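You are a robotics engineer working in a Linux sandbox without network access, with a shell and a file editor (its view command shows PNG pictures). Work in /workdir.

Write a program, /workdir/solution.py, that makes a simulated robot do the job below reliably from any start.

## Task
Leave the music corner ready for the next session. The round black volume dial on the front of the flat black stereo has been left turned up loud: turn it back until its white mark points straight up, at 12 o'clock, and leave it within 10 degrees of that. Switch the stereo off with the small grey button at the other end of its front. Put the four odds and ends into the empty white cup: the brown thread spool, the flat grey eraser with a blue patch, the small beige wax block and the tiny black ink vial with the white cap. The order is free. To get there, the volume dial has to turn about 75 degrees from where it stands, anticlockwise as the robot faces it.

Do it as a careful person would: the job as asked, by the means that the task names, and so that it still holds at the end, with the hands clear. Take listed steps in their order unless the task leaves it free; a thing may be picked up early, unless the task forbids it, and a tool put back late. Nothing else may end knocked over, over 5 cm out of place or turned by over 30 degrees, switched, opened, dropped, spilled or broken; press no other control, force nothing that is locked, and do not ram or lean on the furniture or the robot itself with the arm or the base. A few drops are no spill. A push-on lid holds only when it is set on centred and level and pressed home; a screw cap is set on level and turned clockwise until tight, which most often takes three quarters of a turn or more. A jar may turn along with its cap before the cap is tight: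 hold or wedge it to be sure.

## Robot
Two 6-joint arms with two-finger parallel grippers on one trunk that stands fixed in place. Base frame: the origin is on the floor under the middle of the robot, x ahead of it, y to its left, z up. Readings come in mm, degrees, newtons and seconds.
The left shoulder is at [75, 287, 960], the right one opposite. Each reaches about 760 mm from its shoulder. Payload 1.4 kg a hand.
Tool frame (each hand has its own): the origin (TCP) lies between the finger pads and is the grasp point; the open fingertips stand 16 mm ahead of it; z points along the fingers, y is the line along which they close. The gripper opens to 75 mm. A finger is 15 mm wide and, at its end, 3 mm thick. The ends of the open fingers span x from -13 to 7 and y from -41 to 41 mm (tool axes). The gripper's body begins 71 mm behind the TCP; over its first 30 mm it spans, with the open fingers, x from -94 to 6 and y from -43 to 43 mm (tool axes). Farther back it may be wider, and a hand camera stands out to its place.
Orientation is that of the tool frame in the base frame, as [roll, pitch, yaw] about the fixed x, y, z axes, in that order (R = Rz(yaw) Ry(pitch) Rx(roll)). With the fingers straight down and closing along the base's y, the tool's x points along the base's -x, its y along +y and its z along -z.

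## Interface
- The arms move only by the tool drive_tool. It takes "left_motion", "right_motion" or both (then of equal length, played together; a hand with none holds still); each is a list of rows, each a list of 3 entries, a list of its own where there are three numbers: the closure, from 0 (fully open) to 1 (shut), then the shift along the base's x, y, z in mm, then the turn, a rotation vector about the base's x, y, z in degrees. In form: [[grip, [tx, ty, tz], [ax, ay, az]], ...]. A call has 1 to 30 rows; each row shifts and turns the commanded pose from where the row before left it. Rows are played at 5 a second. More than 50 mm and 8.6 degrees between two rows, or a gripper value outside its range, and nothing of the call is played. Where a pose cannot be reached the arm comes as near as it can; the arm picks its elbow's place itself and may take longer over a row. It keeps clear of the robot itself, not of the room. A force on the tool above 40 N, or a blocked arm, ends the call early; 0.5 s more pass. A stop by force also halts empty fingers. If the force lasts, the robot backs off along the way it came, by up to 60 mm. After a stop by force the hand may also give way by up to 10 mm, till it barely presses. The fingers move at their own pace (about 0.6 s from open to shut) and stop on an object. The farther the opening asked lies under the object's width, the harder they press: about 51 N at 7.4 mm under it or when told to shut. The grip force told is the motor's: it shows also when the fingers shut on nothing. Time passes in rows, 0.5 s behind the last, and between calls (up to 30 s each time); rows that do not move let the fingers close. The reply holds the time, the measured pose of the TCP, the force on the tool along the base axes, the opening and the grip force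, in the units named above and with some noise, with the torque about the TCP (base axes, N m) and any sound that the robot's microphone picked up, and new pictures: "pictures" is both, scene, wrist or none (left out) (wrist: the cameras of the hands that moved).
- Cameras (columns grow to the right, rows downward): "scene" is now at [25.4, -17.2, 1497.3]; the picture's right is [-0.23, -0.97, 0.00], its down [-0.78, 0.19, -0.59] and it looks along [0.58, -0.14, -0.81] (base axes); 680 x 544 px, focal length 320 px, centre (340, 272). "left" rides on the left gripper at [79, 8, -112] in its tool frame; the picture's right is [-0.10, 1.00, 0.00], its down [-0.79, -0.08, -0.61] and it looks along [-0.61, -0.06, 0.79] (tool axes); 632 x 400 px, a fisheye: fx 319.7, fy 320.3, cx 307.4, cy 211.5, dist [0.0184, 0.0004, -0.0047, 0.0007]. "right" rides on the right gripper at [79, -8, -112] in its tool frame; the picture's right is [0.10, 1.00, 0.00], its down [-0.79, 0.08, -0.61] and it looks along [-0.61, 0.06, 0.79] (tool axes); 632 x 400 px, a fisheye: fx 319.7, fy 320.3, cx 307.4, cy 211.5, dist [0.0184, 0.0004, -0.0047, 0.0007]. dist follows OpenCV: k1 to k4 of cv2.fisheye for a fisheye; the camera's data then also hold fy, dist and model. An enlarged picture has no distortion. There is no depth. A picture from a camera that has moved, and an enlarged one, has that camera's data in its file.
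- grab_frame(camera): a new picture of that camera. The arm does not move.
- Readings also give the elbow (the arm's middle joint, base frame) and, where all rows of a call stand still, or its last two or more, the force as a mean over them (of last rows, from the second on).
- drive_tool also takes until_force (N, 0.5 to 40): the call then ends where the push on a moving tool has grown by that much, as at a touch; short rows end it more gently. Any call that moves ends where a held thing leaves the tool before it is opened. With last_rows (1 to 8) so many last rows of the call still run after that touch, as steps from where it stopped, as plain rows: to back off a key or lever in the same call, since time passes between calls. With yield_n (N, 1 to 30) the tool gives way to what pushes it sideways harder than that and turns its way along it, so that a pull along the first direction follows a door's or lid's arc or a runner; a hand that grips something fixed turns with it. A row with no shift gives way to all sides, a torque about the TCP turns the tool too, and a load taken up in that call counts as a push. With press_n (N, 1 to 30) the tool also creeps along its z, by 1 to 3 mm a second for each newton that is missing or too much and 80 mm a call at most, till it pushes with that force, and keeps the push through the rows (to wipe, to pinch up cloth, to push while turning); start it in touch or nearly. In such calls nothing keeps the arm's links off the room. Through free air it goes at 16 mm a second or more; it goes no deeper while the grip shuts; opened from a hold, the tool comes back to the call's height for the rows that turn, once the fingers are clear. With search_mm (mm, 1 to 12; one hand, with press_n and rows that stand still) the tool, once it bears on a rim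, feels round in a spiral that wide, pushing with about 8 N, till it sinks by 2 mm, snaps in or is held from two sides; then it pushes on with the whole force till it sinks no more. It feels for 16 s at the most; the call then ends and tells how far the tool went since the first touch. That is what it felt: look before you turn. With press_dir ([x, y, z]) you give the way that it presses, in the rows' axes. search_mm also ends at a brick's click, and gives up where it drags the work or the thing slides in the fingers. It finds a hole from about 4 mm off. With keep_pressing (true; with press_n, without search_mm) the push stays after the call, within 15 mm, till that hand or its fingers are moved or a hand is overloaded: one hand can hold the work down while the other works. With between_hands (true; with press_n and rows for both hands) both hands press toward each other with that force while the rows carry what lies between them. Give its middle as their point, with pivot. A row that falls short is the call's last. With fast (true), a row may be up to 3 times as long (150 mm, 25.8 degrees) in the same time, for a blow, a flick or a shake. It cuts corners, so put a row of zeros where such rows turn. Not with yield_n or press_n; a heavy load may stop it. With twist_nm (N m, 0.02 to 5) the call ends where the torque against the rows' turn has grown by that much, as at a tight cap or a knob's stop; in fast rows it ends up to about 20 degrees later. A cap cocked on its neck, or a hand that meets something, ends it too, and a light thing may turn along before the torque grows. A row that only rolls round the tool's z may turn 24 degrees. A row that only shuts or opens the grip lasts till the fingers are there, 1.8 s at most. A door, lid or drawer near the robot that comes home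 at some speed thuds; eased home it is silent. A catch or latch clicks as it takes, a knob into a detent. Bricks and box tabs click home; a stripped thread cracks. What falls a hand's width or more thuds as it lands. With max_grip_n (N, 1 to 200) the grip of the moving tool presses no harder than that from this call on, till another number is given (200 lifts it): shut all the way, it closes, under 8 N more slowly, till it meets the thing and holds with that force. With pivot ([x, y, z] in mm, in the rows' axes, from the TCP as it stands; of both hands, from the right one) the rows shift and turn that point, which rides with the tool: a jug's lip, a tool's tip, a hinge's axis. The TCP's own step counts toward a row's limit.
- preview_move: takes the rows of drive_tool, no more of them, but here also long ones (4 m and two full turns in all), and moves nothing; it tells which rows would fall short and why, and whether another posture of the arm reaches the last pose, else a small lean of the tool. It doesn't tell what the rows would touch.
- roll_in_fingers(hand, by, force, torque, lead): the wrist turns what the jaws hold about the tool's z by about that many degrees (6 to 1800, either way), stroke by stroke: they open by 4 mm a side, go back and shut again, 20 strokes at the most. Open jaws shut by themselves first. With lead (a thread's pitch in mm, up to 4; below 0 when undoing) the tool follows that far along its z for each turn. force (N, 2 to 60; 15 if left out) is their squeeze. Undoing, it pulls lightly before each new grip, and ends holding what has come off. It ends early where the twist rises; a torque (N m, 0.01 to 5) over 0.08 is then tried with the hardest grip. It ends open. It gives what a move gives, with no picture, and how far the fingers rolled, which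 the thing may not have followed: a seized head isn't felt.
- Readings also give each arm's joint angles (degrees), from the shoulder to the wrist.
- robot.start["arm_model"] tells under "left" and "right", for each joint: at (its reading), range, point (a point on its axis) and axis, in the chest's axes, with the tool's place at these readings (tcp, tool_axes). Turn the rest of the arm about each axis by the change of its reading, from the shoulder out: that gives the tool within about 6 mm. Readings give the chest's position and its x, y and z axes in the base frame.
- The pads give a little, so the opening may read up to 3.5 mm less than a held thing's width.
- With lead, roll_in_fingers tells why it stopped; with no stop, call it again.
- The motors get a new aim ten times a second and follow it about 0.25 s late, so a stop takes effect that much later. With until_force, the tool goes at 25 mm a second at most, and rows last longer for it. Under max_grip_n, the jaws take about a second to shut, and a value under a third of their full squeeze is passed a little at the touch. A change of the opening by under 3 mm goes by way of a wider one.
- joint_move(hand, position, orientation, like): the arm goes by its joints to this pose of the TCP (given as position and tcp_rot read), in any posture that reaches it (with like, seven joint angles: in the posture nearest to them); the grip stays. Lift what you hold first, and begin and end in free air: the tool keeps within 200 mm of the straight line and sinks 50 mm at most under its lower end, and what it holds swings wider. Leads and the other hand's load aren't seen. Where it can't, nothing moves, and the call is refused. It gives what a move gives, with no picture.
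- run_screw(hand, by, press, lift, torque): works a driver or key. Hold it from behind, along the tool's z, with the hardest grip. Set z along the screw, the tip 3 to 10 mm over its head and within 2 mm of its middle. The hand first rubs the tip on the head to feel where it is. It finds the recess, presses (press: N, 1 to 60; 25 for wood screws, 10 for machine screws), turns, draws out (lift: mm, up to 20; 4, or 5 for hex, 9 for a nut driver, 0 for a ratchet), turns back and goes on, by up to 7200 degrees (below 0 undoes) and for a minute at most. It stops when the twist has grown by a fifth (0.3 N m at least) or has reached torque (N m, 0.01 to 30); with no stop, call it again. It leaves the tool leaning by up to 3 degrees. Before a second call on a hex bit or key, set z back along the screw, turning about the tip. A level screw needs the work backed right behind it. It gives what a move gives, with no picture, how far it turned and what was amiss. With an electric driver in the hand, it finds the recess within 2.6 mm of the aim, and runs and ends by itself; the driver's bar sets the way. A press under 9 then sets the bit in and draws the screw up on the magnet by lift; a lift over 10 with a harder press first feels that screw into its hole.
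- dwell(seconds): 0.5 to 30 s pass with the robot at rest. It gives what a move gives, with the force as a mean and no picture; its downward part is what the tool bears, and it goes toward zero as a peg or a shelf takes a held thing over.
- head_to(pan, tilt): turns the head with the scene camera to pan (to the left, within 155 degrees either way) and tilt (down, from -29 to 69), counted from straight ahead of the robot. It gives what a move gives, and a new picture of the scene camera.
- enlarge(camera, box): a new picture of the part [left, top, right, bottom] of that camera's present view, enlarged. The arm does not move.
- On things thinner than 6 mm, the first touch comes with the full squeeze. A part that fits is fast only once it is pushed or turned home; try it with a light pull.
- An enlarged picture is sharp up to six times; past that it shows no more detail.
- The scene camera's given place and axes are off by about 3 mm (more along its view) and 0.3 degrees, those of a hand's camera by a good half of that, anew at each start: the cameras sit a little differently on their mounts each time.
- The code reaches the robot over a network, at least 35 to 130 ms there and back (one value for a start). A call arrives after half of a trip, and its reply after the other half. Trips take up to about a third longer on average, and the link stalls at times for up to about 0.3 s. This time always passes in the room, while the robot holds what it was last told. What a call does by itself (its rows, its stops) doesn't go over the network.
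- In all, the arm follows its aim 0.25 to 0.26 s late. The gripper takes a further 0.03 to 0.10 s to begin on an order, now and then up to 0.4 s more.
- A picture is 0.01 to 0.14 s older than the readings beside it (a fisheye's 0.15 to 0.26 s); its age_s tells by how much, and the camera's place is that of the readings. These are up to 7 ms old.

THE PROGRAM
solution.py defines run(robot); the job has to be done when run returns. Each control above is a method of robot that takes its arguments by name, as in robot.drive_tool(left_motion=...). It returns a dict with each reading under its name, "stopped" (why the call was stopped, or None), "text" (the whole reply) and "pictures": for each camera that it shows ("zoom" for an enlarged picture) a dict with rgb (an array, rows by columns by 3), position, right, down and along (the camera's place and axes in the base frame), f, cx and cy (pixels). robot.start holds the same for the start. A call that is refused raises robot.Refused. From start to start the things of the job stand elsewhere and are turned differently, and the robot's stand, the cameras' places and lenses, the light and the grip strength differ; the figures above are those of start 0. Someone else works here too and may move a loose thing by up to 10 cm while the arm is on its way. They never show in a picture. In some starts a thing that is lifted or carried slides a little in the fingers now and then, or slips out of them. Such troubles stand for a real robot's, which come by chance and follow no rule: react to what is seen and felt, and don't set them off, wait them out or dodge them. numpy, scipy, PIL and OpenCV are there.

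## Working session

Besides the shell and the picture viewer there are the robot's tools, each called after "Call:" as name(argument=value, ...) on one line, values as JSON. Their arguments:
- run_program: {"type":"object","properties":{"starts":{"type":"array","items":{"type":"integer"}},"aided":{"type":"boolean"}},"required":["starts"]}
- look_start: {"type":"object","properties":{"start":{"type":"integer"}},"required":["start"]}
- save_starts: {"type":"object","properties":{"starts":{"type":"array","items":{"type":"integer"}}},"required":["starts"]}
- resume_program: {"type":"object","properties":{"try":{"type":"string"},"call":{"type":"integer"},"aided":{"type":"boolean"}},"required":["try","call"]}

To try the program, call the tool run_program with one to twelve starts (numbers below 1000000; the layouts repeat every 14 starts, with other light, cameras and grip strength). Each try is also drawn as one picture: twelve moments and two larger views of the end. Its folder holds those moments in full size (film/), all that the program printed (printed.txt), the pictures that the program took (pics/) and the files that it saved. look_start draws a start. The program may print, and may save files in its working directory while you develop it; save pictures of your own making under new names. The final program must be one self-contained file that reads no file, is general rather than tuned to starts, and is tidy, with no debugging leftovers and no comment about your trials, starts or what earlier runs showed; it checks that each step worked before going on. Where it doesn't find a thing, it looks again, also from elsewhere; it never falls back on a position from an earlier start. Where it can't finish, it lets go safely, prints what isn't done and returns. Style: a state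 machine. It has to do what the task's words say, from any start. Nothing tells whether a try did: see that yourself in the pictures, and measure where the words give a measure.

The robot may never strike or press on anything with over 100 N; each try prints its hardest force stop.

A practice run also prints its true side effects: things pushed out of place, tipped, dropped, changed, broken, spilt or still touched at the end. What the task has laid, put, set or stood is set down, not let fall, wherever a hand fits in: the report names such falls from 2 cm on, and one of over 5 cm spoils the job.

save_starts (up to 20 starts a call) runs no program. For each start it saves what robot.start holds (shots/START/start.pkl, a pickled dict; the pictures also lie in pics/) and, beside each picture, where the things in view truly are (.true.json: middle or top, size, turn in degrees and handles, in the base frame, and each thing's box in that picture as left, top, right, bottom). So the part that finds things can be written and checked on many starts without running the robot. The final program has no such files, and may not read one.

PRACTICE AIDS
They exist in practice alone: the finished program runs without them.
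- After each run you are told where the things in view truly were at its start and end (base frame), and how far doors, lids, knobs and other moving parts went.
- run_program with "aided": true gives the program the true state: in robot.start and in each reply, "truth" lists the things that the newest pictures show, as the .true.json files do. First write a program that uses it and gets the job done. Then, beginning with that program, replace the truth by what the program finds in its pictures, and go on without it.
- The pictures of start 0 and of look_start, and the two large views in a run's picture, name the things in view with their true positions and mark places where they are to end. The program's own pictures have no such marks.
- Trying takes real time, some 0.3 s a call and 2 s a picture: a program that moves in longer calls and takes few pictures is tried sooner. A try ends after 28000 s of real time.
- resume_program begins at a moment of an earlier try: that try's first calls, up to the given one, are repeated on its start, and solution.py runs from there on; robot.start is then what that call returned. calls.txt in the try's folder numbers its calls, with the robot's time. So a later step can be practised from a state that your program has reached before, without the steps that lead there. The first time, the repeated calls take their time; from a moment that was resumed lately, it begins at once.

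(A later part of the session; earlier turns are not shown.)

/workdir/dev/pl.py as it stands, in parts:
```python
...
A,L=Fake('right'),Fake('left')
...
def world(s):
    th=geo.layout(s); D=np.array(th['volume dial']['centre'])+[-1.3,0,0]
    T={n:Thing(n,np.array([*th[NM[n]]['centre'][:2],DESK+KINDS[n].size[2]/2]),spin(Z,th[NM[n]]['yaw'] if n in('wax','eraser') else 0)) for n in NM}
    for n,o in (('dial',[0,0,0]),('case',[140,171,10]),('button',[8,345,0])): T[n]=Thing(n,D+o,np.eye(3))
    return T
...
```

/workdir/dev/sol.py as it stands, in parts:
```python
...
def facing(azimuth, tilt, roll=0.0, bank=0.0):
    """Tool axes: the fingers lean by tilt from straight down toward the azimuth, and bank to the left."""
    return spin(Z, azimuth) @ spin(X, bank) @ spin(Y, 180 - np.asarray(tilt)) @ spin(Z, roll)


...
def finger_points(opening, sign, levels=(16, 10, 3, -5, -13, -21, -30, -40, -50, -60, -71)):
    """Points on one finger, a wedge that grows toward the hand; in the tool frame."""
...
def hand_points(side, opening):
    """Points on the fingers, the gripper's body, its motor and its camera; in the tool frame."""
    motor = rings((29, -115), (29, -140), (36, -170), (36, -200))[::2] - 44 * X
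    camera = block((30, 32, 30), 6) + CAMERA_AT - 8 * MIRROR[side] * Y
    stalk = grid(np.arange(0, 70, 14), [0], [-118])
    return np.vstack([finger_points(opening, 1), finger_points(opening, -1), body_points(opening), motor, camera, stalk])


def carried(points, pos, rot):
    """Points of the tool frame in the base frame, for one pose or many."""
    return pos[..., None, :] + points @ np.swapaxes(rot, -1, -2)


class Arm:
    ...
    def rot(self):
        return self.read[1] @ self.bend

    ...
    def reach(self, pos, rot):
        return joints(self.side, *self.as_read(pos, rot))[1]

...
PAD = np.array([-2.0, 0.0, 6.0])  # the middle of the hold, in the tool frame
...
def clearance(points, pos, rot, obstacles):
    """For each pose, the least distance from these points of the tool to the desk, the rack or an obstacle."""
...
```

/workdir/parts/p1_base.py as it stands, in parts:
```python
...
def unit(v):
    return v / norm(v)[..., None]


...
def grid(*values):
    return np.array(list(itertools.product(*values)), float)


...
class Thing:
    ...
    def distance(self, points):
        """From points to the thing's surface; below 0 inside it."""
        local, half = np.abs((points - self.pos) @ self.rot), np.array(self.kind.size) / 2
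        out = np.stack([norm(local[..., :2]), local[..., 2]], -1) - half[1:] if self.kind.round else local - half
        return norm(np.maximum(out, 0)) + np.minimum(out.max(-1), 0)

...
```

```bash
cd /workdir/dev; cat > pl2.py <<'E'
from pl import *
for s in (0,4,8):
  T=world(s); t=T['eraser']; obs=[T[k] for k in ('cup','case','dial')]
  ways=grid(range(-60,101,4),range(15,70,3),[0],range(-30,31,6)); rot=facing(*ways.T)
  for ax,w in ((0,22),(1,45)):
    c=rot[...,1]*(1,1,0); askew=np.degrees(np.arccos(abs(unit(c)@t.rot[:,ax]).clip(0,1)))
    for slide in (0,):
      pos=t.pos-rot@PAD; lowest=np.minimum(*[carried(finger_points(w+14,sg),pos,rot)[...,2].min(1) for sg in (1,-1)]); pos[:,2]+=np.maximum(762-lowest,0)
      k=(askew<46)&(A.reach(pos-6*Z,rot)>3); H=hand_points('right',w+14)
      g=np.minimum(clearance(H[H[:,2]<-15],pos[k],rot[k],obs),np.min([o.distance(carried(H,pos[k],rot[k])).min(1) for o in obs],0))
      for bank in (0,6,12,18,30):
        out=[]
        for a in (10,16,22,30,38,46):
            v=np.where((askew[k]<a)&(abs(ways[k,3])<=bank),g,-99)
            if len(v): i=v.argmax(); out.append(f'{ways[k][i][[0,1,3]].astype(int)}g{v[i]:.0f}' if v[i]>-50 else '-')
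        print(s,w,bank,*out)
E
python pl2.py
```

```text
0 22 0 - - [72 66  0]g-33 [64 51  0]g8 [64 51  0]g8 [64 51  0]g8
0 22 6 - [76 63 -6]g-22 [72 51 -6]g11 [72 51 -6]g11 [72 51 -6]g11 [72 51 -6]g11
0 22 12 - [ 76  45 -12]g8 [72 51 -6]g11 [72 51 -6]g11 [72 51 -6]g11 [72 51 -6]g11
0 22 18 [ 84  51 -18]g9 [ 84  51 -18]g9 [72 51 -6]g11 [72 51 -6]g11 [72 51 -6]g11 [72 51 -6]g11
0 22 30 [ 84  51 -18]g9 [ 84  51 -18]g9 [72 51 -6]g11 [72 51 -6]g11 [72 51 -6]g11 [ 48  15 -30]g11
0 45 0 [-8 33  0]g-12 [16 33  0]g-6 [-20  48   0]g-1 [28 39  0]g8 [32 33  0]g11 [32 33  0]g11
0 45 6 [-8 30  6]g-8 [16 33  6]g-3 [-20  48  -6]g0 [28 36  6]g11 [32 36  6]g12 [32 36  6]g12
0 45 12 [ 4 30 12]g-4 [16 33 12]g-1 [-20  48 -12]g2 [28 36 12]g16 [28 36 12]g16 [28 36 12]g16
0 45 18 [-8 27 18]g-1 [-12  27  18]g-1 [-20  24  18]g6 [28 39 18]g19 [28 39 18]g19 [28 39 18]g19
0 45 30 [-8 24 30]g2 [16 36 30]g7 [20 39 30]g11 [28 42 24]g22 [28 42 24]g22 [28 42 24]g22
4 22 0 [-32  18   0]g19 [-24  18   0]g19 [-20  18   0]g19 [-20  18   0]g19 [-20  18   0]g19 [-20  18   0]g19
4 22 6 [-28  15   6]g26 [-28  15   6]g26 [-28  15   6]g26 [-28  15   6]g26 [-28  15   6]g26 [-28  15   6]g26
4 22 12 [-28  15  12]g28 [-28  15  12]g28 [-28  15  12]g28 [-28  15  12]g28 [-28  15  12]g28 [-28  15  12]g28
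4 22 18 [-28  15  18]g29 [-28  15  18]g29 [-28  15  18]g29 [-28  15  18]g29 [-28  15  18]g29 [-28  15  18]g29
4 22 30 [-28  15  24]g30 [-28  15  24]g30 [-28  15  24]g30 [-28  15  24]g30 [-28  15  24]g30 [-28  15  24]g30
4 45 0 [60 51  0]g7 [68 48  0]g9 [72 48  0]g11 [80 48  0]g16 [84 48  0]g17 [84 48  0]g17
4 45 6 [60 48  6]g12 [68 48  6]g14 [72 48  6]g16 [76 48  6]g18 [88 48 -6]g20 [92 45 -6]g21
4 45 12 [60 48 12]g17 [64 48 12]g17 [72 48 12]g17 [76 48  6]g18 [88 48 -6]g20 [ 96  45 -12]g23
4 45 18 [60 48 12]g17 [64 48 12]g17 [72 48 12]g17 [76 48  6]g18 [88 48 -6]g20 [ 96  45 -12]g23
4 45 30 [44 42 30]g17 [40 36 30]g17 [32 30 30]g18 [28 27 30]g18 [88 48 -6]g20 [ 96  45 -12]g23
8 22 0 - - - - [52 57  0]g-8 [48 54  0]g0
8 22 6 - - - [64 63 -6]g-22 [56 54 -6]g2 [48 48 -6]g19
8 22 12 - - [ 68  60 -12]g-12 [ 64  54 -12]g4 [ 52  48 -12]g21 [ 48  42 -12]g27
8 22 18 - - [ 68  48 -18]g22 [ 64  42 -18]g25 [ 52  39 -18]g26 [ 48  42 -12]g27
8 22 30 [ 84  24 -30]g26 [ 76  24 -30]g26 [ 68  24 -30]g26 [ 64  33 -24]g26 [ 52  39 -18]g26 [ 48  42 -12]g27
8 45 0 [ 8 48  0]g17 [16 45  0]g21 [20 45  0]g23 [24 45  0]g25 [24 45  0]g25 [24 45  0]g25
8 45 6 [ 8 45  6]g22 [16 45  6]g25 [20 45  6]g27 [28 45 -6]g27 [28 45 -6]g27 [28 45 -6]g27
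8 45 12 [ 4 42 12]g27 [ 4 42 12]g27 [20 45  6]g27 [28 45 -6]g27 [28 45 -6]g27 [28 45 -6]g27
8 45 18 [ 4 42 12]g27 [ 4 42 12]g27 [20 45  6]g27 [28 45 -6]g27 [28 45 -6]g27 [28 45 -6]g27
8 45 30 [ 4 42 12]g27 [ 4 42 12]g27 [20 45  6]g27 [28 45 -6]g27 [28 45 -6]g27 [28 45 -6]g27
```

```bash
cd /workdir; ls; ls dev parts runs; cat dev/build.sh; cat parts/p1_base.py
```

```text
dev
parts
pics
runs
shots
solution.py
start0
dev:
__pycache__
al.py
al2.py
build.sh
c1.py
c2.py
c3.py
c4.py
cols.pkl
d1.py
d2.py
e_common.py
e_dial.py
e_dial2.py
e_dial3.py
e_dial4.py
geo.py
harness.py
k.py
k1.py
lib.py
mont.py
o.png
o2.png
pl.py
pl2.py
sol.py
t1.py
t10.py
t11.py
t12.py
t2.py
t3.py
t4.py
t5.py
t6.py
t7.py
t8.py
t9.py
truecam.py
v1.py
v2.py
v3.py
views.pkl

parts:
p1_base.py
p2_vision.py
p3_desk.py
p4_arm.py
p5_plan.py

runs:
002_start1
003_start0
004_start0
005_start0
005_start10
005_start15
006_start1
007_start30
007_start31
007_start32
007_start33
007_start34
007_start35
007_start36
007_start37
007_start39
007_start40
007_start41
007_start52
008_start1
008_start4
009_start1
010_start1
011_start1
#!/bin/sh
cat /workdir/parts/p*.py > /workdir/dev/sol.py
import itertools
from dataclasses import dataclass

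import cv2
import numpy as np
from scipy.spatial.transform import Rotation

# Lengths are in mm, angles in degrees, all in the base frame unless said otherwise.
X, Y, Z = np.eye(3)
DESK = 760.0
WORK_AREA = (300.0, 900.0, -520.0, 320.0)  # x and y limits of the part of the desk that is searched

CUP_R, CUP_INNER_R, CUP_H, CUP_FLOOR = 42.0, 38.5, 72.0, 6.0
STEREO_W, STEREO_D, STEREO_H = 400.0, 260.0, 72.0
# Places on the stereo: depth behind its front, to the left of its middle, above the desk.
DIAL_NECK, DIAL_R = 10.0, 16.0  # from the middle of the dial's head to the stereo's front; its radius
DIAL_AT = np.array([-DIAL_NECK, -171.0, 26.0])
BUTTON_AT = np.array([-3.0, 174.0, 26.0])


def turn(vector):
    """Rotation matrices of rotation vectors."""
    return Rotation.from_rotvec(vector, degrees=True).as_matrix()


def spin(axis, angles):
    return turn(np.multiply.outer(np.asarray(angles, float), axis))


def rotvec(matrix):
    return Rotation.from_matrix(matrix).as_rotvec(degrees=True)


def norm(v):
    return np.linalg.norm(v, axis=-1)


def unit(v):
    return v / norm(v)[..., None]


def dot(a, b):
    return (a * b).sum(-1)


def heading(v):
    return np.degrees(np.arctan2(v[..., 1], v[..., 0]))


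def grid(*values):
    return np.array(list(itertools.product(*values)), float)


def rings(*sections):
    """Points of a round body, from its (radius, height) sections."""
    angles = np.arange(24) * np.pi / 12
    return np.array([(r * np.cos(a), r * np.sin(a), z) for r, z in sections for a in angles])


def block(size, bevel):
    """Points of a block with bevelled edges."""
    half = np.array(size) / 2
    return np.vstack([grid((-1, 1), (-1, 1), (-1, 1)) * (half - bevel * (1 - axis)) for axis in np.eye(3)])


# ---------------------------------------------------------------- the things

@dataclass
class Kind:
    size: tuple   # along its own x, y and z
    parts: tuple  # (colour, points about its middle) of each convex part
    rests: tuple  # (its own direction that points up, turns about the vertical worth trying)
    round: bool = False


HALF_TURN, FULL_TURN = range(0, 180, 15), range(0, 360, 20)
KINDS = {
    "cup": Kind((84, 84, 72), (("white", rings((39, -36), (CUP_R, -30), (CUP_R, 36))),), ((Z, (0,)),), True),
    "wax": Kind((22, 22, 47), (("beige", block((22, 22, 47), 2.0)),),
                ((Z, range(0, 90, 15)), (X, HALF_TURN))),
    "spool": Kind((26, 26, 36), (("brown", rings((12.5, -18), (12.5, 18))),),
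                  ((Z, (0,)), (X, HALF_TURN)), True),
    "vial": Kind((22, 22, 37), (("black", rings((10.5, -18.5), (10.5, 1), (8, 6))),
                                ("cap", rings((8.7, 6), (8.7, 18.5)))),
                 ((Z, (0,)), (X, FULL_TURN), (-Z, (0,))), True),
    "eraser": Kind((22, 45, 12), (("lilac", block((22, 45, 12), 1.0)),),
                   ((Z, HALF_TURN), (X, HALF_TURN), (Y, HALF_TURN))),
    "stereo": Kind((0, STEREO_W, STEREO_H), (("panel", block((0, STEREO_W, STEREO_H), 0)),),
                   ((Z, range(-45, 46, 5)),)),
    "case": Kind((STEREO_D, STEREO_W, STEREO_H), (("", block((STEREO_D, STEREO_W, STEREO_H), 0)),), ()),
    "dial": Kind((10, 32, 32), (("", rings((6, -6), (12, -4), (DIAL_R, 0), (12, 4), (6, 6))[:, ::-1]),), ()),
    "button": Kind((6, 22, 15), (("", block((6, 22, 15), 1.5)),), ()),
}
ODDS = ("wax", "spool", "vial", "eraser")


@dataclass
class Thing:
    name: str
    pos: np.ndarray
    rot: np.ndarray
    score: float = 0.0

    @property
    def kind(self):
        return KINDS[self.name]

    @property
    def points(self):
        return self.pos + np.vstack([points for _, points in self.kind.parts]) @ self.rot.T

    @property
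    def upright(self):
        return abs(self.rot[2, 2]) > 0.7

    def moved(self, shift=0.0, by=0.0):
        return Thing(self.name, self.pos + shift, spin(Z, by) @ self.rot, self.score)

    def distance(self, points):
        """From points to the thing's surface; below 0 inside it."""
        local, half = np.abs((points - self.pos) @ self.rot), np.array(self.kind.size) / 2
        out = np.stack([norm(local[..., :2]), local[..., 2]], -1) - half[1:] if self.kind.round else local - half
        return norm(np.maximum(out, 0)) + np.minimum(out.max(-1), 0)

    def place(self, offset):
        """A place given on the thing, its height counted from the desk."""
        return np.array([*self.pos[:2], DESK]) + self.rot @ offset


def resting(name, up, yaw):
    """The thing at rest on the desk with its own direction `up` pointing up, at x = y = 0."""
    lay = Rotation.align_vectors([Z], [up])[0].as_matrix()
    return Thing(name, Z * (DESK + abs(up @ KINDS[name].size) / 2), spin(Z, yaw) @ lay)
```

```bash
cd /workdir; cat parts/p2_vision.py; cat parts/p3_desk.py
```

```text
# ---------------------------------------------------------------- seeing

# Ranges of log red, log red/green and log blue/green, each counted from the desk's own colour.
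COLOURS = {
    "desk": ((-0.5, 0.36), (-0.26, 0.70), (-0.07, 0.10)),
    "white": ((0.0, 3.0), (-0.60, -0.12), (-0.06, 0.24)),
    "cap": ((0.45, 3.0), (-0.60, -0.18), (-0.14, 0.09)),
    "beige": ((-0.15, 1.9), (-0.62, -0.21), (-0.36, -0.035)),
    "brown": ((-0.7, 1.3), (-0.24, 0.13), (-0.40, -0.055)),
    "lilac": ((-0.35, 1.9), (-0.62, -0.20), (0.125, 1.0)),
    "black": ((-2.3, 0.3), (-0.70, -0.08), (-0.14, 0.20)),
    "panel": ((-3.0, -0.85), (-0.80, 0.05), (-0.12, 2.0)),
}
COLOUR_EDGE = (0.20, 0.08, 0.05)


class View:
    """A picture with its camera."""

    def __init__(self, picture):
        self.rgb = picture["rgb"].astype(np.float32)
        self.pos = np.array(picture["position"], float)
        self.rot = np.array([picture["right"], picture["down"], picture["along"]], float).T
        self.focal = np.array([picture["f"], picture.get("fy", picture["f"])], float)
        self.centre = np.array([picture["cx"], picture["cy"]], float) - 0.5
        self.dist = picture["dist"] if picture.get("model") == "fisheye" else None
        self.clear = np.ones(self.rgb.shape[:2], np.float32)  # 0 where the hand is in the way
        self._tones, self._colours = None, {}

    def _fisheye(self, angle):
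        return 1 + sum(k * angle ** (2 * i + 2) for i, k in enumerate(self.dist))

    def project(self, points):
        local = (np.asarray(points, float) - self.pos) @ self.rot
        if self.dist is None:
            scale = 1 / np.maximum(local[..., 2], 1.0)
        else:
            off = norm(local[..., :2]) + 1e-9
            angle = np.minimum(np.arctan2(off, local[..., 2]), 1.6)
            scale = angle * self._fisheye(angle) / off
        return self.centre + self.focal * local[..., :2] * scale[..., None]

    def rays(self, pixels):
        xy = (np.asarray(pixels, float) - self.centre) / self.focal
        if self.dist is None:
            return unit(np.concatenate([xy, np.ones_like(xy[..., :1])], -1)) @ self.rot.T
        bent = norm(xy)[..., None] + 1e-9
        angle = bent
        for _ in range(5):
            angle = bent / self._fisheye(angle)
        return np.concatenate([np.sin(angle) * xy / bent, np.cos(angle)], -1) @ self.rot.T

    def hit(self, pixels, point, normal=Z):
        """Where the pixels' rays meet a plane."""
        rays = self.rays(pixels)
        return self.pos + rays * (((point - self.pos) @ normal) / (rays @ normal))[..., None]

    def sample(self, image, points):
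        """An image's values at a 2-D array of places in the room; 0 outside the picture."""
        return cv2.remap(image, self.project(points).astype(np.float32), None, cv2.INTER_LINEAR)

    def outline(self, points, origin=(0, 0), shape=None):
        """Mask of a convex body's outline in a window of the picture."""
        mask = np.zeros(shape or self.clear.shape, np.uint8)
        pixels = np.clip(self.project(points) - origin, -3000, 3000)
        cv2.fillConvexPoly(mask, cv2.convexHull(np.round(pixels * 16).astype(np.int32)), 1, shift=4)
        return mask.astype(np.float32)

    @property
    def tones(self):
        """Log brightness and hues, counted from the desk's, which takes out exposure and colour cast."""
        if self._tones is None:
            r, g, b = np.log(cv2.GaussianBlur(self.rgb, (0, 0), 0.8) + 6).transpose(2, 0, 1)
            tones = np.dstack([r, r - g, b - g])
            x0, x1, y0, y1 = WORK_AREA
            places = grid(np.arange(x0, x1, 5), np.arange(y0, y1, 5), [DESK])[None]
            seen = self.sample(tones, places)[self.sample(self.clear, places) > 0.99]
            wood = seen[(seen[:, 1] > 0.2) & (seen[:, 1] < 0.75) & (np.abs(seen[:, 2] + 0.05) < 0.14)]
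            self._tones = tones - np.median(wood if len(wood) > 20 else tones.reshape(-1, 3), 0)
        return self._tones

    def colour(self, name):
        """How well each pixel has that colour, from 0 to 1."""
        if name not in self._colours:
            low, high = np.array(COLOURS[name], np.float32).T
            inside = np.minimum(self.tones - low, high - self.tones) / np.float32(COLOUR_EDGE)
            self._colours[name] = np.clip(inside + 0.5, 0, 1).min(-1)
            if name != "desk":
                self._colours[name] *= 1 - self.colour("desk")
        return self._colours[name]


def climb(score, start, steps, rounds=4):
    """Pattern search for the values with the highest score; a step of 0 holds a value."""
    best, steps = np.array(start, float), np.diag(np.array(steps, float))
    top = score(best)
    for _ in range(rounds):
        for _ in range(8):
            before = top
            for step in (s * sign for s in steps if s.any() for sign in (1, -1)):
                value = score(best + step)
                if value > top:
                    best, top = best + step, value
            if top == before:
                break
        steps /= 2
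    return best, top


def visible(view, hiders):
    known = view.clear.copy()
    for hider in hiders:
        known *= 1 - cv2.dilate(view.outline(hider.points), np.ones((5, 5), np.uint8))
    return known


def overlap(view, thing, known, margin=0.22):
    """How well the thing's outline and colours match the picture, from 0 to 1."""
    pixels = view.project(thing.points)
    pad = margin * np.ptp(pixels, axis=0).min() + 2
    x0, y0 = np.maximum(pixels.min(0) - pad, 0).astype(int)
    x1, y1 = np.minimum(pixels.max(0) + pad, known.shape[::-1]).astype(int)
    if min(x1 - x0, y1 - y0) < 4:
        return 0.0
    window = np.s_[y0:y1, x0:x1]
    known = known[window]
    if thing.name == "cup":
        known = known * (1 - view.outline(thing.pos + rings((CUP_R - 8, CUP_H / 2)), (x0, y0), known.shape))
    parts = sorted(((colour, thing.pos + points @ thing.rot.T) for colour, points in thing.kind.parts),
                   key=lambda part: norm(part[1].mean(0) - view.pos))
    covered, scores = np.zeros_like(known), []
    for colour, points in parts:
        mask = view.outline(points, (x0, y0), known.shape) * (1 - covered)
        covered += mask
        shown = view.colour(colour)[window] * known
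        both, mine = (shown * mask).sum(), (mask * known).sum()
        stray = (shown * (1 - mask)).sum() * (0.25 if colour == "black" else 1.0)
        scores.append(both / (mine + stray + 1e-6))
    whole = cv2.contourArea(cv2.convexHull(pixels.astype(np.float32)))
    in_sight = (covered * known).sum() / (whole + 1e-6)
    return float(np.prod(scores) ** (1 / len(scores)) * min(1.0, in_sight / 0.35) * min(1.0, 0.8 + 0.3 * in_sight))


def fit(view, thing, known, step=4.0):
    """The thing shifted and turned on the desk to where it matches the picture best."""
    turns = 0 if thing.kind.round and thing.upright else 2.0 if thing.name == "stereo" else 10.0
    best, top = climb(lambda v: overlap(view, thing.moved(np.array([v[0], v[1], 0]), v[2]), known),
                      (0, 0, 0), (step, step, turns), rounds=5)
    found = thing.moved(np.array([best[0], best[1], 0]), best[2])
    found.score = top
    return found


def find(view, name, hiders=(), least=0.55):
    """The best match for a thing anywhere on the desk, however it rests; None if there is none."""
    kind, known = KINDS[name], visible(view, hiders)
    colour, part = kind.parts[-1]
    mask = (view.colour(colour) * known > 0.5).astype(np.uint8)
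    mask = cv2.morphologyEx(mask, cv2.MORPH_CLOSE, np.ones((3, 3), np.uint8))
    mask = cv2.morphologyEx(mask, cv2.MORPH_OPEN, np.ones((5, 5), np.uint8))
    _, _, stats, centres = cv2.connectedComponentsWithStats(mask)
    poses = [[resting(name, up, yaw) for yaw in yaws] for up, yaws in kind.rests]
    x0, x1, y0, y1 = WORK_AREA

    def put(pose, pixel):
        middle = pose.pos + pose.rot @ part.mean(0)
        return pose.moved(view.hit(pixel, middle) - middle)

    best = None
    for area, centre in zip(stats[1:, cv2.CC_STAT_AREA], centres[1:]):
        guess = put(poses[0][len(poses[0]) // 2], centre)
        if view.rays(centre)[2] > -0.15 or not (x0 < guess.pos[0] < x1 and y0 < guess.pos[1] < y1):
            continue
        if not 0.2 < area / (view.outline(guess.pos + part @ guess.rot.T).sum() + 1) < 3:
            continue
        for rank, rest in enumerate(poses):
            tries = sorted((put(pose, centre) for pose in rest), key=lambda t: -overlap(view, t, known))
            for thing in tries[:2]:
                if overlap(view, thing, known) > 0.4 * least:
                    thing = fit(view, thing, known, 8.0 if name in ("cup", "stereo") else 4.0)
                    thing.score -= 0.04 * rank
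                    if best is None or thing.score > best.score:
                        best = thing
    return best if best is not None and best.score > least else None



def find_control(view, guess, reach=18.0):
    """The dial or the button near a guess, found by its outline against the stereo's dark front."""
    scale = view.focal[0] / norm(guess.pos - view.pos)
    mask = cv2.GaussianBlur(view.outline(guess.points), (0, 0), 0.7)
    edge = mask - cv2.GaussianBlur(mask, (0, 0), 1.5 * scale)
    middle, size, reach = view.project(guess.pos), int(46 * scale), int(reach * scale)
    red = cv2.getRectSubPix(view.tones[..., 0].copy(), (size + 2 * reach,) * 2, tuple(middle))
    light = np.clip(red - np.percentile(red, 15), 0.2, 1.0).astype(np.float32)
    match = cv2.matchTemplate(light, cv2.getRectSubPix(edge, (size, size), tuple(middle)), cv2.TM_CCORR)
    match = cv2.resize(match, None, fx=5, fy=5, interpolation=cv2.INTER_CUBIC) / (0.8 * edge[edge > 0].sum())
    _, score, _, peak = cv2.minMaxLoc(match)
    return Thing(guess.name, view.hit(middle + (np.array(peak) - 2) / 5 - reach, guess.pos), guess.rot, score)

class DeskMap:
    """The desk seen from above: its extent, and its grain, by which a hand camera's true place is found."""
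    CELL = 1.5

    def __init__(self, views):
        x0, x1, y0, y1 = WORK_AREA
        xs, ys = np.arange(x0, x1, self.CELL), np.arange(y0, y1, self.CELL)
        self.places = grid(xs, ys, [DESK]).reshape(len(xs), len(ys), 3)
        self.grain = np.zeros((len(xs), len(ys), 2), np.float32)
        wood = np.zeros(self.grain.shape[:2], np.float32)
        for view in views:
            grain, usable = self._grain(view, np.ones(wood.shape, bool))
            self.grain[usable] = grain[usable]
            wood = np.maximum(wood, view.sample(view.colour("desk") * view.clear, self.places))
        wood = (cv2.blur(wood, (9, 9)) > 0.6).astype(np.uint8)
        wood = cv2.morphologyEx(wood, cv2.MORPH_OPEN, cv2.getStructuringElement(cv2.MORPH_ELLIPSE, (45, 45)))
        self.top = np.zeros_like(wood)
        if wood.any():
            cv2.fillConvexPoly(self.top, cv2.convexHull(cv2.findNonZero(wood)), 1)

    def holds(self, points):
        """Whether the desk lies under these points."""
        cell = np.round((points[..., :2] - self.places[0, 0, :2]) / self.CELL).astype(int)
        cell = np.clip(cell, 0, np.array(self.top.shape) - 1)
        return self.top[cell[..., 0], cell[..., 1]] > 0

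    def _grain(self, view, usable):
        """The picture laid flat on the desk, with only its fine and faint pattern left."""
        logs = np.log(view.sample(cv2.GaussianBlur(view.rgb, (0, 0), 0.8), self.places) + 6)
        bands = np.dstack([logs[..., 0], logs[..., 1:].mean(-1)])
        usable = usable & (view.sample(view.clear, self.places) > 0.99)

        def smooth(image, sigma):
            weight = usable.astype(np.float32)
            return cv2.GaussianBlur(image * weight[..., None], (0, 0), sigma) / (
                cv2.GaussianBlur(weight, (0, 0), sigma)[..., None] + 1e-4)

        strong = np.abs(smooth(bands, 0.8) - smooth(bands, 4)).max(-1) > 0.26
        usable &= cv2.dilate(strong.astype(np.uint8), np.ones((5, 5), np.uint8)) == 0
        fine = smooth(bands, 0.8) - smooth(bands, 4)
        fine /= np.sqrt(smooth(fine ** 2, 10)) + 0.01
        return np.clip(fine, -2.5, 2.5) * usable[..., None], usable

    def _matches(self, view, reach, most=110):
        """Rays of the camera, in its own axes, and the places on the desk whose grain they show."""
        towards = self.places - view.pos
        grain, usable = self._grain(view, (self.top > 0) & (norm(towards) < 420) & (unit(towards)[..., 2] < -0.22))
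        half = 11
        edge = half + reach
        cover = cv2.blur(usable.astype(np.float32), (2 * half + 1,) * 2)
        cells = np.argwhere(cover[edge:-edge:6, edge:-edge:6] > 0.7) * 6 + edge
        seen, true = [], []
        for i, j in np.random.default_rng(0).permutation(cells)[:most]:
            match = sum(cv2.matchTemplate(self.grain[i - edge:i + edge + 1, j - edge:j + edge + 1, k],
                                          grain[i - half:i + half + 1, j - half:j + half + 1, k],
                                          cv2.TM_CCOEFF_NORMED) for k in (0, 1)) / 2
            a, b = np.unravel_index(match.argmax(), match.shape)
            if match[a, b] > 0.4 and 0 < min(a, b) and max(a, b) < 2 * reach:
                peak = [(lo - hi) / (2 * (lo - 2 * mid + hi) - 1e-9)
                        for lo, mid, hi in (match[a - 1:a + 2, b], match[a, b - 1:b + 2])]
                seen.append(self.places[i, j])
                true.append(self.places[i, j, :2] + (np.array([a, b]) - reach + peak) * self.CELL)
        return unit(np.reshape(seen, (-1, 3)) - view.pos) @ view.rot, np.array(true)

    def locate(self, view, tcp):
        """Moves the view to its true place. Gives that turn about the TCP and that shift, or None."""
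        pos, rot = view.pos, view.rot
        prior = np.diag(1 / np.array([3.0, 3.0, 3.0, 6.0, 6.0, 6.0]) ** 2)
        rng, error = np.random.default_rng(0), np.zeros(6)

        def camera(e):
            return tcp + e[3:] + turn(e[:3]) @ (pos - tcp), turn(e[:3]) @ rot

        def misses(e):
            at, axes = camera(e)
            down = rays @ axes.T
            return (at + down * (DESK - at[2]) / down[:, 2:])[:, :2] - true

        for reach, slack in ((22, 4.0), (6, 2.0), (3, 1.4)):
            rays, true = self._matches(view, reach)
            if len(rays) < 10:
                break
            miss = misses(error)
            slope = np.stack([(misses(error + 0.01 * axis) - miss) / 0.01 for axis in np.eye(6)], -1)
            trios = rng.integers(len(rays), size=(500, 3))
            rows, right = slope[trios].reshape(-1, 6, 6), miss[trios].reshape(-1, 6, 1)
            steps = -np.linalg.solve(rows.mT @ rows + prior, rows.mT @ right + (prior @ error)[:, None])[..., 0]
            left = norm(miss + np.einsum("nij,kj->kni", slope, steps))
            error = error + steps[np.exp(-0.5 * (left / slack) ** 2).sum(1).argmax()]
            for _ in range(6):
                miss = misses(error)
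                weighted = (slope / (1 + (2 * norm(miss) / slack) ** 2)[:, None, None] ** 2).reshape(-1, 6)
                error = error - np.linalg.solve(weighted.T @ slope.reshape(-1, 6) + prior,
                                                weighted.T @ miss.ravel() + prior @ error)
            view.pos, view.rot = camera(error)
        else:
            agree = (norm(misses(error)) < slack).sum()
            if agree >= max(12, 0.5 * len(rays)) and norm(error[:3]) < 13 and norm(error[3:]) < 25:
                return turn(error[:3]), error[3:]
        view.pos, view.rot = pos, rot
        return None
```

```bash
cd /workdir; cat parts/p4_arm.py; cat parts/p5_plan.py
```

```text
# ---------------------------------------------------------------- the arms

MIRROR = {"right": 1, "left": -1}
SHOULDER = {side: np.array([60.0, -300.0 * sign, 960.0]) for side, sign in MIRROR.items()}
LINKS = np.array([(20, 0, 0), (0, 0, 264), (-60, 0, 245), (0, 0, 73.9), (0, 0, 0), (44, 0, 166.4)])
JOINT_LOW, JOINT_HIGH = np.array([(-148, -88, 2, -88, 2, -118), (173, 118, 175, 88, 178, 118)])
CAMERA_AT = np.array([86.0, 0.0, -121.0])  # the middle of its housing, in the tool frame
FULL_OPENING, TIP = 75.0, 16.0  # the fingertips stand TIP ahead of the TCP


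def facing(azimuth, tilt, roll=0.0, bank=0.0):
    """Tool axes: the fingers lean by tilt from straight down toward the azimuth, and bank to the left."""
    return spin(Z, azimuth) @ spin(X, bank) @ spin(Y, 180 - np.asarray(tilt)) @ spin(Z, roll)


def joints(side, pos, rot):
    """Joint angles for tool poses, and how far these lie within reach (degrees or mm, whichever is less)."""
    wrist = pos - rot @ LINKS[5] - SHOULDER[side]
    out = unit(wrist * (1, 1, 0))
    across, along = np.cross(Z, out), rot[..., 2]
    link = unit(along - across * dot(along, across)[..., None])
    span = wrist - LINKS[3, 2] * link - LINKS[0, 0] * out
    upper, fore = norm(LINKS[1:3])
    bend = np.arccos(np.clip((dot(span, span) - upper ** 2 - fore ** 2) / (2 * upper * fore), -1, 1))
    lift = np.degrees(np.arctan2(dot(span, out), span[..., 2])
                      - np.arctan2(fore * np.sin(bend), upper + fore * np.cos(bend)))
    elbow = np.degrees(bend + np.arctan2(-LINKS[2, 0], LINKS[2, 2]))
    pitch = np.degrees(np.arctan2(dot(link, out), link[..., 2])) % 360 - lift - elbow
    swing = np.degrees(np.arcsin(np.clip(dot(along, across), -1, 1)))
    hinge = np.cross(across, link)
    roll = np.degrees(np.arctan2(dot(rot[..., 0], np.cross(along, hinge)), dot(rot[..., 0], hinge)))
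    sign = MIRROR[side]
    angles = np.stack([sign * heading(out), lift, elbow, pitch, 90 - sign * swing, sign * roll], -1)
    margin = np.minimum(angles - JOINT_LOW, JOINT_HIGH - angles).min(-1)
    return angles, np.minimum(margin, upper + fore - norm(span))


def tool_pose(side, angles):
    sign = MIRROR[side]
    pos, rot = SHOULDER[side], np.eye(3)
    for axis, angle, link in zip((sign * Z, Y, Y, Y, sign * X, sign * Z), angles - (0, 0, 0, 0, 90, 0), LINKS):
        rot = rot @ spin(axis, angle)
        pos = pos + rot @ link
    return pos, rot


def finger_points(opening, sign, levels=(16, 10, 3, -5, -13, -21, -30, -40, -50, -60, -71)):
    """Points on one finger, a wedge that grows toward the hand; in the tool frame."""
    points = []
    for z in levels:
        back = np.interp(-z, (-16, 0, 20, 40, 50, 60, 71), (-4, -14, -30, -48, -61, -86, -94))
        points.append(grid(np.linspace(back, 6, int(6 - back) // 14 + 2),
                           sign * (opening / 2 + np.array([0, 3 + 0.31 * (TIP - z)])), [z]))
    return np.vstack(points)


def body_points(opening):
    half = max(48, opening / 2 + 32)
    return grid(np.linspace(-94, 6, 7), np.linspace(-half, half, 7), (-72, -95))


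def hand_points(side, opening):
    """Points on the fingers, the gripper's body, its motor and its camera; in the tool frame."""
    motor = rings((29, -115), (29, -140), (36, -170), (36, -200))[::2] - 44 * X
    camera = block((30, 32, 30), 6) + CAMERA_AT - 8 * MIRROR[side] * Y
    stalk = grid(np.arange(0, 70, 14), [0], [-118])
    return np.vstack([finger_points(opening, 1), finger_points(opening, -1), body_points(opening), motor, camera, stalk])


def carried(points, pos, rot):
    """Points of the tool frame in the base frame, for one pose or many."""
    return pos[..., None, :] + points @ np.swapaxes(rot, -1, -2)


class Arm:
    """One arm. Poses are true ones: the readings put right by what the hand's camera last showed."""

    def __init__(self, robot, side):
        self.robot, self.side = robot, side
        self.bend, self.offset, self.closure = np.eye(3), np.zeros(3), 0.0
        self._note(robot.start)
        self.aim = self.read

    def _note(self, reply):
        self.reply = reply
        self.read = (np.array(reply[self.side + "_position"], float),
                     Rotation.from_euler("xyz", reply[self.side + "_tcp_rot"], degrees=True).as_matrix())
        self.opening = reply[self.side + "_opening"]

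    @property
    def pos(self):
        return self.read[0] + self.offset

    @property
    def rot(self):
        return self.read[1] @ self.bend

    def as_read(self, pos, rot):
        return pos - self.offset, rot @ self.bend.T

    def reach(self, pos, rot):
        return joints(self.side, *self.as_read(pos, rot))[1]

    def _drive(self, aims, pace=40.0, rest=0, **options):
        """Leads the command through these poses. False if the move was stopped."""
        rows = []
        for pos, rot in aims:
            shift, by = pos - self.aim[0], rotvec(rot @ self.aim[1].T)
            count = int(max(norm(shift) / pace, norm(by) / 7)) + 1
            rows += [[self.closure, (shift / count).tolist(), (by / count).tolist()]] * count
            self.aim = pos, rot
        rows += [[self.closure, [0, 0, 0], [0, 0, 0]]] * rest
        for first in range(0, len(rows), 30):
            self._note(self.robot.drive_tool(**{self.side + "_motion": rows[first:first + 30]}, **options))
            if self.reply["stopped"] or "out of reach" in self.reply["text"]:
                self.aim = self.read
                return False
        return True

    def go(self, pos, rot, pace=25.0, **options):
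        """Along a straight line."""
        return self._drive([self.as_read(pos, rot)], pace, **options)

    def nudge(self, shift, pace=10.0, **options):
        return self._drive([(self.aim[0] + shift, self.aim[1])], pace, **options)

    def travel(self, pos, rot):
        """Through free air, with all joints turning evenly."""
        goal = self.as_read(pos, rot)
        start, end = joints(self.side, *self.aim)[0], joints(self.side, *goal)[0]
        count = int(np.abs(end - start).max() / 6) + 1
        way = [tool_pose(self.side, start + (end - start) * step / count) for step in range(1, count)]
        return self._drive(way + [goal])

    def settle(self, pos, within, tries=6):
        """Works against the joints' friction till the TCP is this near, along x, y and z."""
        for _ in range(tries):
            miss = pos - self.pos
            if (np.abs(miss) < within).all():
                return True
            if not self.nudge(np.clip(0.8 * miss, -8, 8)):
                return False
        return bool((np.abs(pos - self.pos) < within).all())

    def open_to(self, opening, **options):
        self.closure = float(np.clip(1 - opening / FULL_OPENING, 0, 1))
        return self._drive([self.aim], rest=1, **options)

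    def look(self, desk):
        """The hand camera's view, and whether the desk's grain told where the hand truly is."""
        self._note(self.robot.dwell(seconds=0.5))
        view = View(self.robot.grab_frame(camera=self.side)["pictures"][self.side])
        for part in (finger_points(self.opening, 1), finger_points(self.opening, -1), body_points(self.opening)):
            view.clear *= 1 - cv2.dilate(view.outline(carried(part, *self.read)), np.ones((7, 7), np.uint8))
        error = desk.locate(view, self.read[0])
        if error is not None:
            self.bend, self.offset = self.read[1].T @ error[0] @ self.read[1], error[1]
        else:
            by = self.rot @ self.read[1].T
            view.pos, view.rot = self.pos + by @ (view.pos - self.read[0]), by @ view.rot
        return view, error is not None


# ---------------------------------------------------------------- choosing poses

TRAVEL_Z = DESK + CUP_H + 25   # the hand and its load travel above this
RIGHT_LIMIT = -470.0           # the rack stands beyond this y
PAD = np.array([-2.0, 0.0, 6.0])  # the middle of the hold, in the tool frame
STROKE = 18.0                  # the dial is turned by this much at a time


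@dataclass
class Pose:
    pos: np.ndarray
    rot: np.ndarray
    opening: float
    gap: float = 0.0  # to the nearest obstacle


def clearance(points, pos, rot, obstacles):
    """For each pose, the least distance from these points of the tool to the desk, the rack or an obstacle."""
    gaps = []
    for first in range(0, len(pos), 200):
        cloud = carried(points, pos[first:first + 200], rot[first:first + 200])
        each = [cloud[..., 2] - DESK, cloud[..., 1] - RIGHT_LIMIT] + [thing.distance(cloud) for thing in obstacles]
        gaps.append(np.min(each, (0, 2)))
    return np.concatenate(gaps or [[]])


def lifted(pos, rot, hanging=TIP):
    """The place straight above at which the fingers, with what hangs below them, and the camera can travel."""
    camera = (rot @ (CAMERA_AT))[..., 2] - 20
    height = np.maximum(TRAVEL_Z + np.maximum(hanging, -camera), pos[..., 2])
    return pos * (1, 1, 0) + height[..., None] * Z


def plan_pick(arm, thing, obstacles):
    """A grasp from above that closes on two opposite sides; None if there is none."""
    ways = grid(range(-70, 101, 5), range(12, 65, 4))
    rot = facing(*ways.T)
    closing = np.abs(rot[..., 1] @ thing.rot)
    if thing.kind.round:
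        askew, width = np.degrees(np.arcsin(closing[:, 2].clip(0, 1))), np.full(len(rot), thing.kind.size[0])
    else:
        askew, width = np.degrees(np.arccos(closing.max(1).clip(0, 1))), np.array(thing.kind.size)[closing.argmax(1)]
    if thing.name == "vial":
        hold = thing.pos - (0 if thing.rot[2, 2] > 0.7 else 8) * thing.rot[:, 2]
    else:
        hold = thing.pos + max(0.0, thing.pos[2] - DESK - 9) * Z
    pos = hold - rot @ PAD
    lowest = carried(finger_points(0, 1), pos, rot)[..., 2].min(1)
    pos[:, 2] += np.maximum(DESK + 2 - lowest, 0)
    reach = np.minimum(arm.reach(pos - 8 * Z, rot), arm.reach(lifted(pos, rot, 45), rot))
    best, least = None, np.inf
    for span in np.unique(width):
        for spare in (28, 16):
            chosen = np.flatnonzero((reach > 4) & (askew < 16) & (width == span))
            points = hand_points(arm.side, span + spare)
            gap = np.minimum(clearance(points[points[:, 2] < -15], pos[chosen], rot[chosen], obstacles),
                             clearance(points[points[:, 2] > -15], pos[chosen] + 12 * Z, rot[chosen], []))
            for other in obstacles:
                gap = np.minimum(gap, other.distance(carried(points[points[:, 2] > -15], pos[chosen], rot[chosen])).min(1))
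            outward = heading(thing.pos - SHOULDER[arm.side])
            cost = (-np.minimum(gap, 14) - 0.5 * np.minimum(reach[chosen], 14) + 0.25 * askew[chosen] + 0.25 * span
                    - 0.2 * spare + 0.12 * abs(ways[chosen, 1] - 30) + 0.02 * abs(ways[chosen, 0] - outward))
            cost[gap < 2] = np.inf
            if len(cost) and cost.min() < least:
                k = cost.argmin()
                best, least = Pose(pos[chosen[k]], rot[chosen[k]], span + spare, gap[k]), cost[k]
    return best


def plan_place(arm, load, width, cup, taken, obstacles, last):
    """Where to let go in the cup: low, beside the spots taken and, unless it is the last, leaving room.

    The load is given in the tool frame. Gives the pose and how far the load is above the cup's floor there."""
    ways = grid(range(-30, 91, 10), range(14, 55, 4), [0], range(-20, 21, 10))
    ways[:, 0] += heading(cup.pos - SHOULDER[arm.side]) - 30
    rot = facing(*ways.T)
    foot = load.points @ rot.mT
    foot = (load.pos @ rot.mT) * (1, 1, 0) + foot[..., 2].min(1)[:, None] * Z
    middle = cup.pos * (1, 1, 0) + (DESK + CUP_FLOOR) * Z
    keep = np.minimum(arm.reach(middle - foot, rot), arm.reach(lifted(middle - foot, rot, 45), rot)) > 0
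    ways, rot, foot = ways[keep], rot[keep], foot[keep]
    opening = width + 7
    fingers = np.vstack([finger_points(opening, sign, np.arange(TIP, -56, -4))[1::2] for sign in (1, -1)])
    hand, body = carried(fingers, -foot, rot), carried(load.points, -foot, rot)
    lean = np.degrees(np.arccos(np.abs((rot @ load.rot)[:, 2]).max(1).clip(0, 1)))
    options = []
    for spot in grid(np.arange(-24, 25, 4), np.arange(-24, 25, 4), [0]):
        outside = norm((hand + spot)[..., :2]) > CUP_INNER_R - 2
        above = np.maximum(np.where(outside, CUP_H - CUP_FLOOR - hand[..., 2], 0).max(1), 0)
        wall = CUP_INNER_R - norm((body + spot)[..., :2]).max(1)
        room = np.full(len(rot), 8.0)
        for other, radius, height in taken:
            beside = norm((body + spot - other)[..., :2]).min(1) - radius
            room = np.minimum(room, np.minimum(beside, norm(spot - other) - radius - 8))
            over = norm((hand + spot - other)[..., :2]) < radius + 1
            above = np.maximum(above, np.where(over, height - hand[..., 2], 0).max(1))
        cost = (0.2 * above + 0.8 * np.maximum(above - 12, 0) - 1.5 * np.minimum(room, 5) - 2 * np.minimum(wall, 4)
                + 0.2 * lean + 0.02 * abs(ways[:, 3]) - (0 if last else 1.2 * norm(spot)))
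        options += [(cost[k], k, spot, above[k]) for k in np.argsort(cost)[:12] if wall[k] > 2]
    points = hand_points(arm.side, opening)
    points = points[points[:, 2] < -65]
    for _, k, spot, above in sorted(options, key=lambda option: option[0]):
        pos = middle + spot + above * Z - foot[k]
        gap = clearance(points, pos[None], rot[k][None], [cup, *obstacles])[0]
        if gap > 8 and min(arm.reach(pos - 8 * Z, rot[k]), arm.reach(lifted(pos, rot[k], 45), rot[k])) > 4:
            return Pose(pos, rot[k], opening, gap), spot, above
    return None


def plan_pinch(arm, dial, obstacles):
    """A hold on the dial's rim, at the middle of a stroke; None if there is none."""
    axis = dial.rot[:, 0]
    rot = dial.rot @ facing(*grid(range(-40, 61, 4), range(32, 72, 3), range(-110, 111, 8)).T)
    askew, off_axis = np.degrees(np.arcsin(abs(rot[..., 1] @ axis))), np.degrees(np.arccos(rot[..., 2] @ axis))
    keep = (askew < 42) & (off_axis < 60)
    rot, askew, off_axis = rot[keep], askew[keep], off_axis[keep]
    width = 2 * np.hypot(DIAL_R * np.cos(np.radians(askew)), 5.5 * np.sin(np.radians(askew)))
    ahead = (np.maximum(7 * rot[..., 0] @ axis, -5 * rot[..., 0] @ axis) + (width / 2 + 3) * np.sin(np.radians(askew)))
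    past = np.minimum((DIAL_NECK - 1 - ahead) / (rot[..., 2] @ axis), 8)  # of the fingertips beyond the dial's middle
    back = rot @ X + rot[..., 2] * (TIP - past)[:, None]
    ends = [spin(axis, angle) for angle in (-STROKE / 2, STROKE / 2)]
    reach = np.min([arm.reach(dial.pos - back @ end.T, end @ rot) for end in ends]
                   + [arm.reach(lifted(dial.pos - back, rot), rot)], 0)
    keep = reach > 4
    rot, back, width, reach = rot[keep], back[keep], width[keep], reach[keep]
    points = hand_points(arm.side, 40)
    points = points[points[:, 2] < -15]
    gap = np.min([clearance(points, dial.pos - (back + out * rot[..., 2]) @ end.T, end @ rot, obstacles)
                  for end, out in ((ends[0], 0), (ends[1], 0), (np.eye(3), 22))], 0)
    cost = -np.minimum(gap, 14) - 0.3 * np.minimum(reach, 12) + 0.12 * askew[keep] + 0.06 * off_axis[keep]
    if not len(cost):
        return None
    k = cost.argmin()
    return Pose(dial.pos - back[k], rot[k], width[k] + 12, gap[k]) if gap[k] > 1 else None


def plan_press(arm, button, obstacles):
    """The shut fingertips on the button, the hand on its side with its camera toward the desk."""
    ways = grid(range(-20, 21, 5), range(55, 76, 3), [-90 * MIRROR[arm.side]])
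    rot = button.rot @ facing(*ways.T)
    pos = button.pos - 3 * button.rot[:, 0] - rot @ (1, 0, TIP)
    points = hand_points(arm.side, 0)
    gap = clearance(points[points[:, 2] < -15], pos, rot, obstacles)
    reach = np.minimum(arm.reach(pos + 12 * button.rot[:, 0], rot), arm.reach(lifted(pos, rot), rot))
    k = (-np.minimum(gap, 16) - np.minimum(reach, 14) + 0.1 * abs(ways[:, 0]) - 0.2 * ways[:, 1]).argmin()
    return Pose(pos[k], rot[k], 0.0, gap[k]) if min(gap[k], reach[k]) > 3 else None
```

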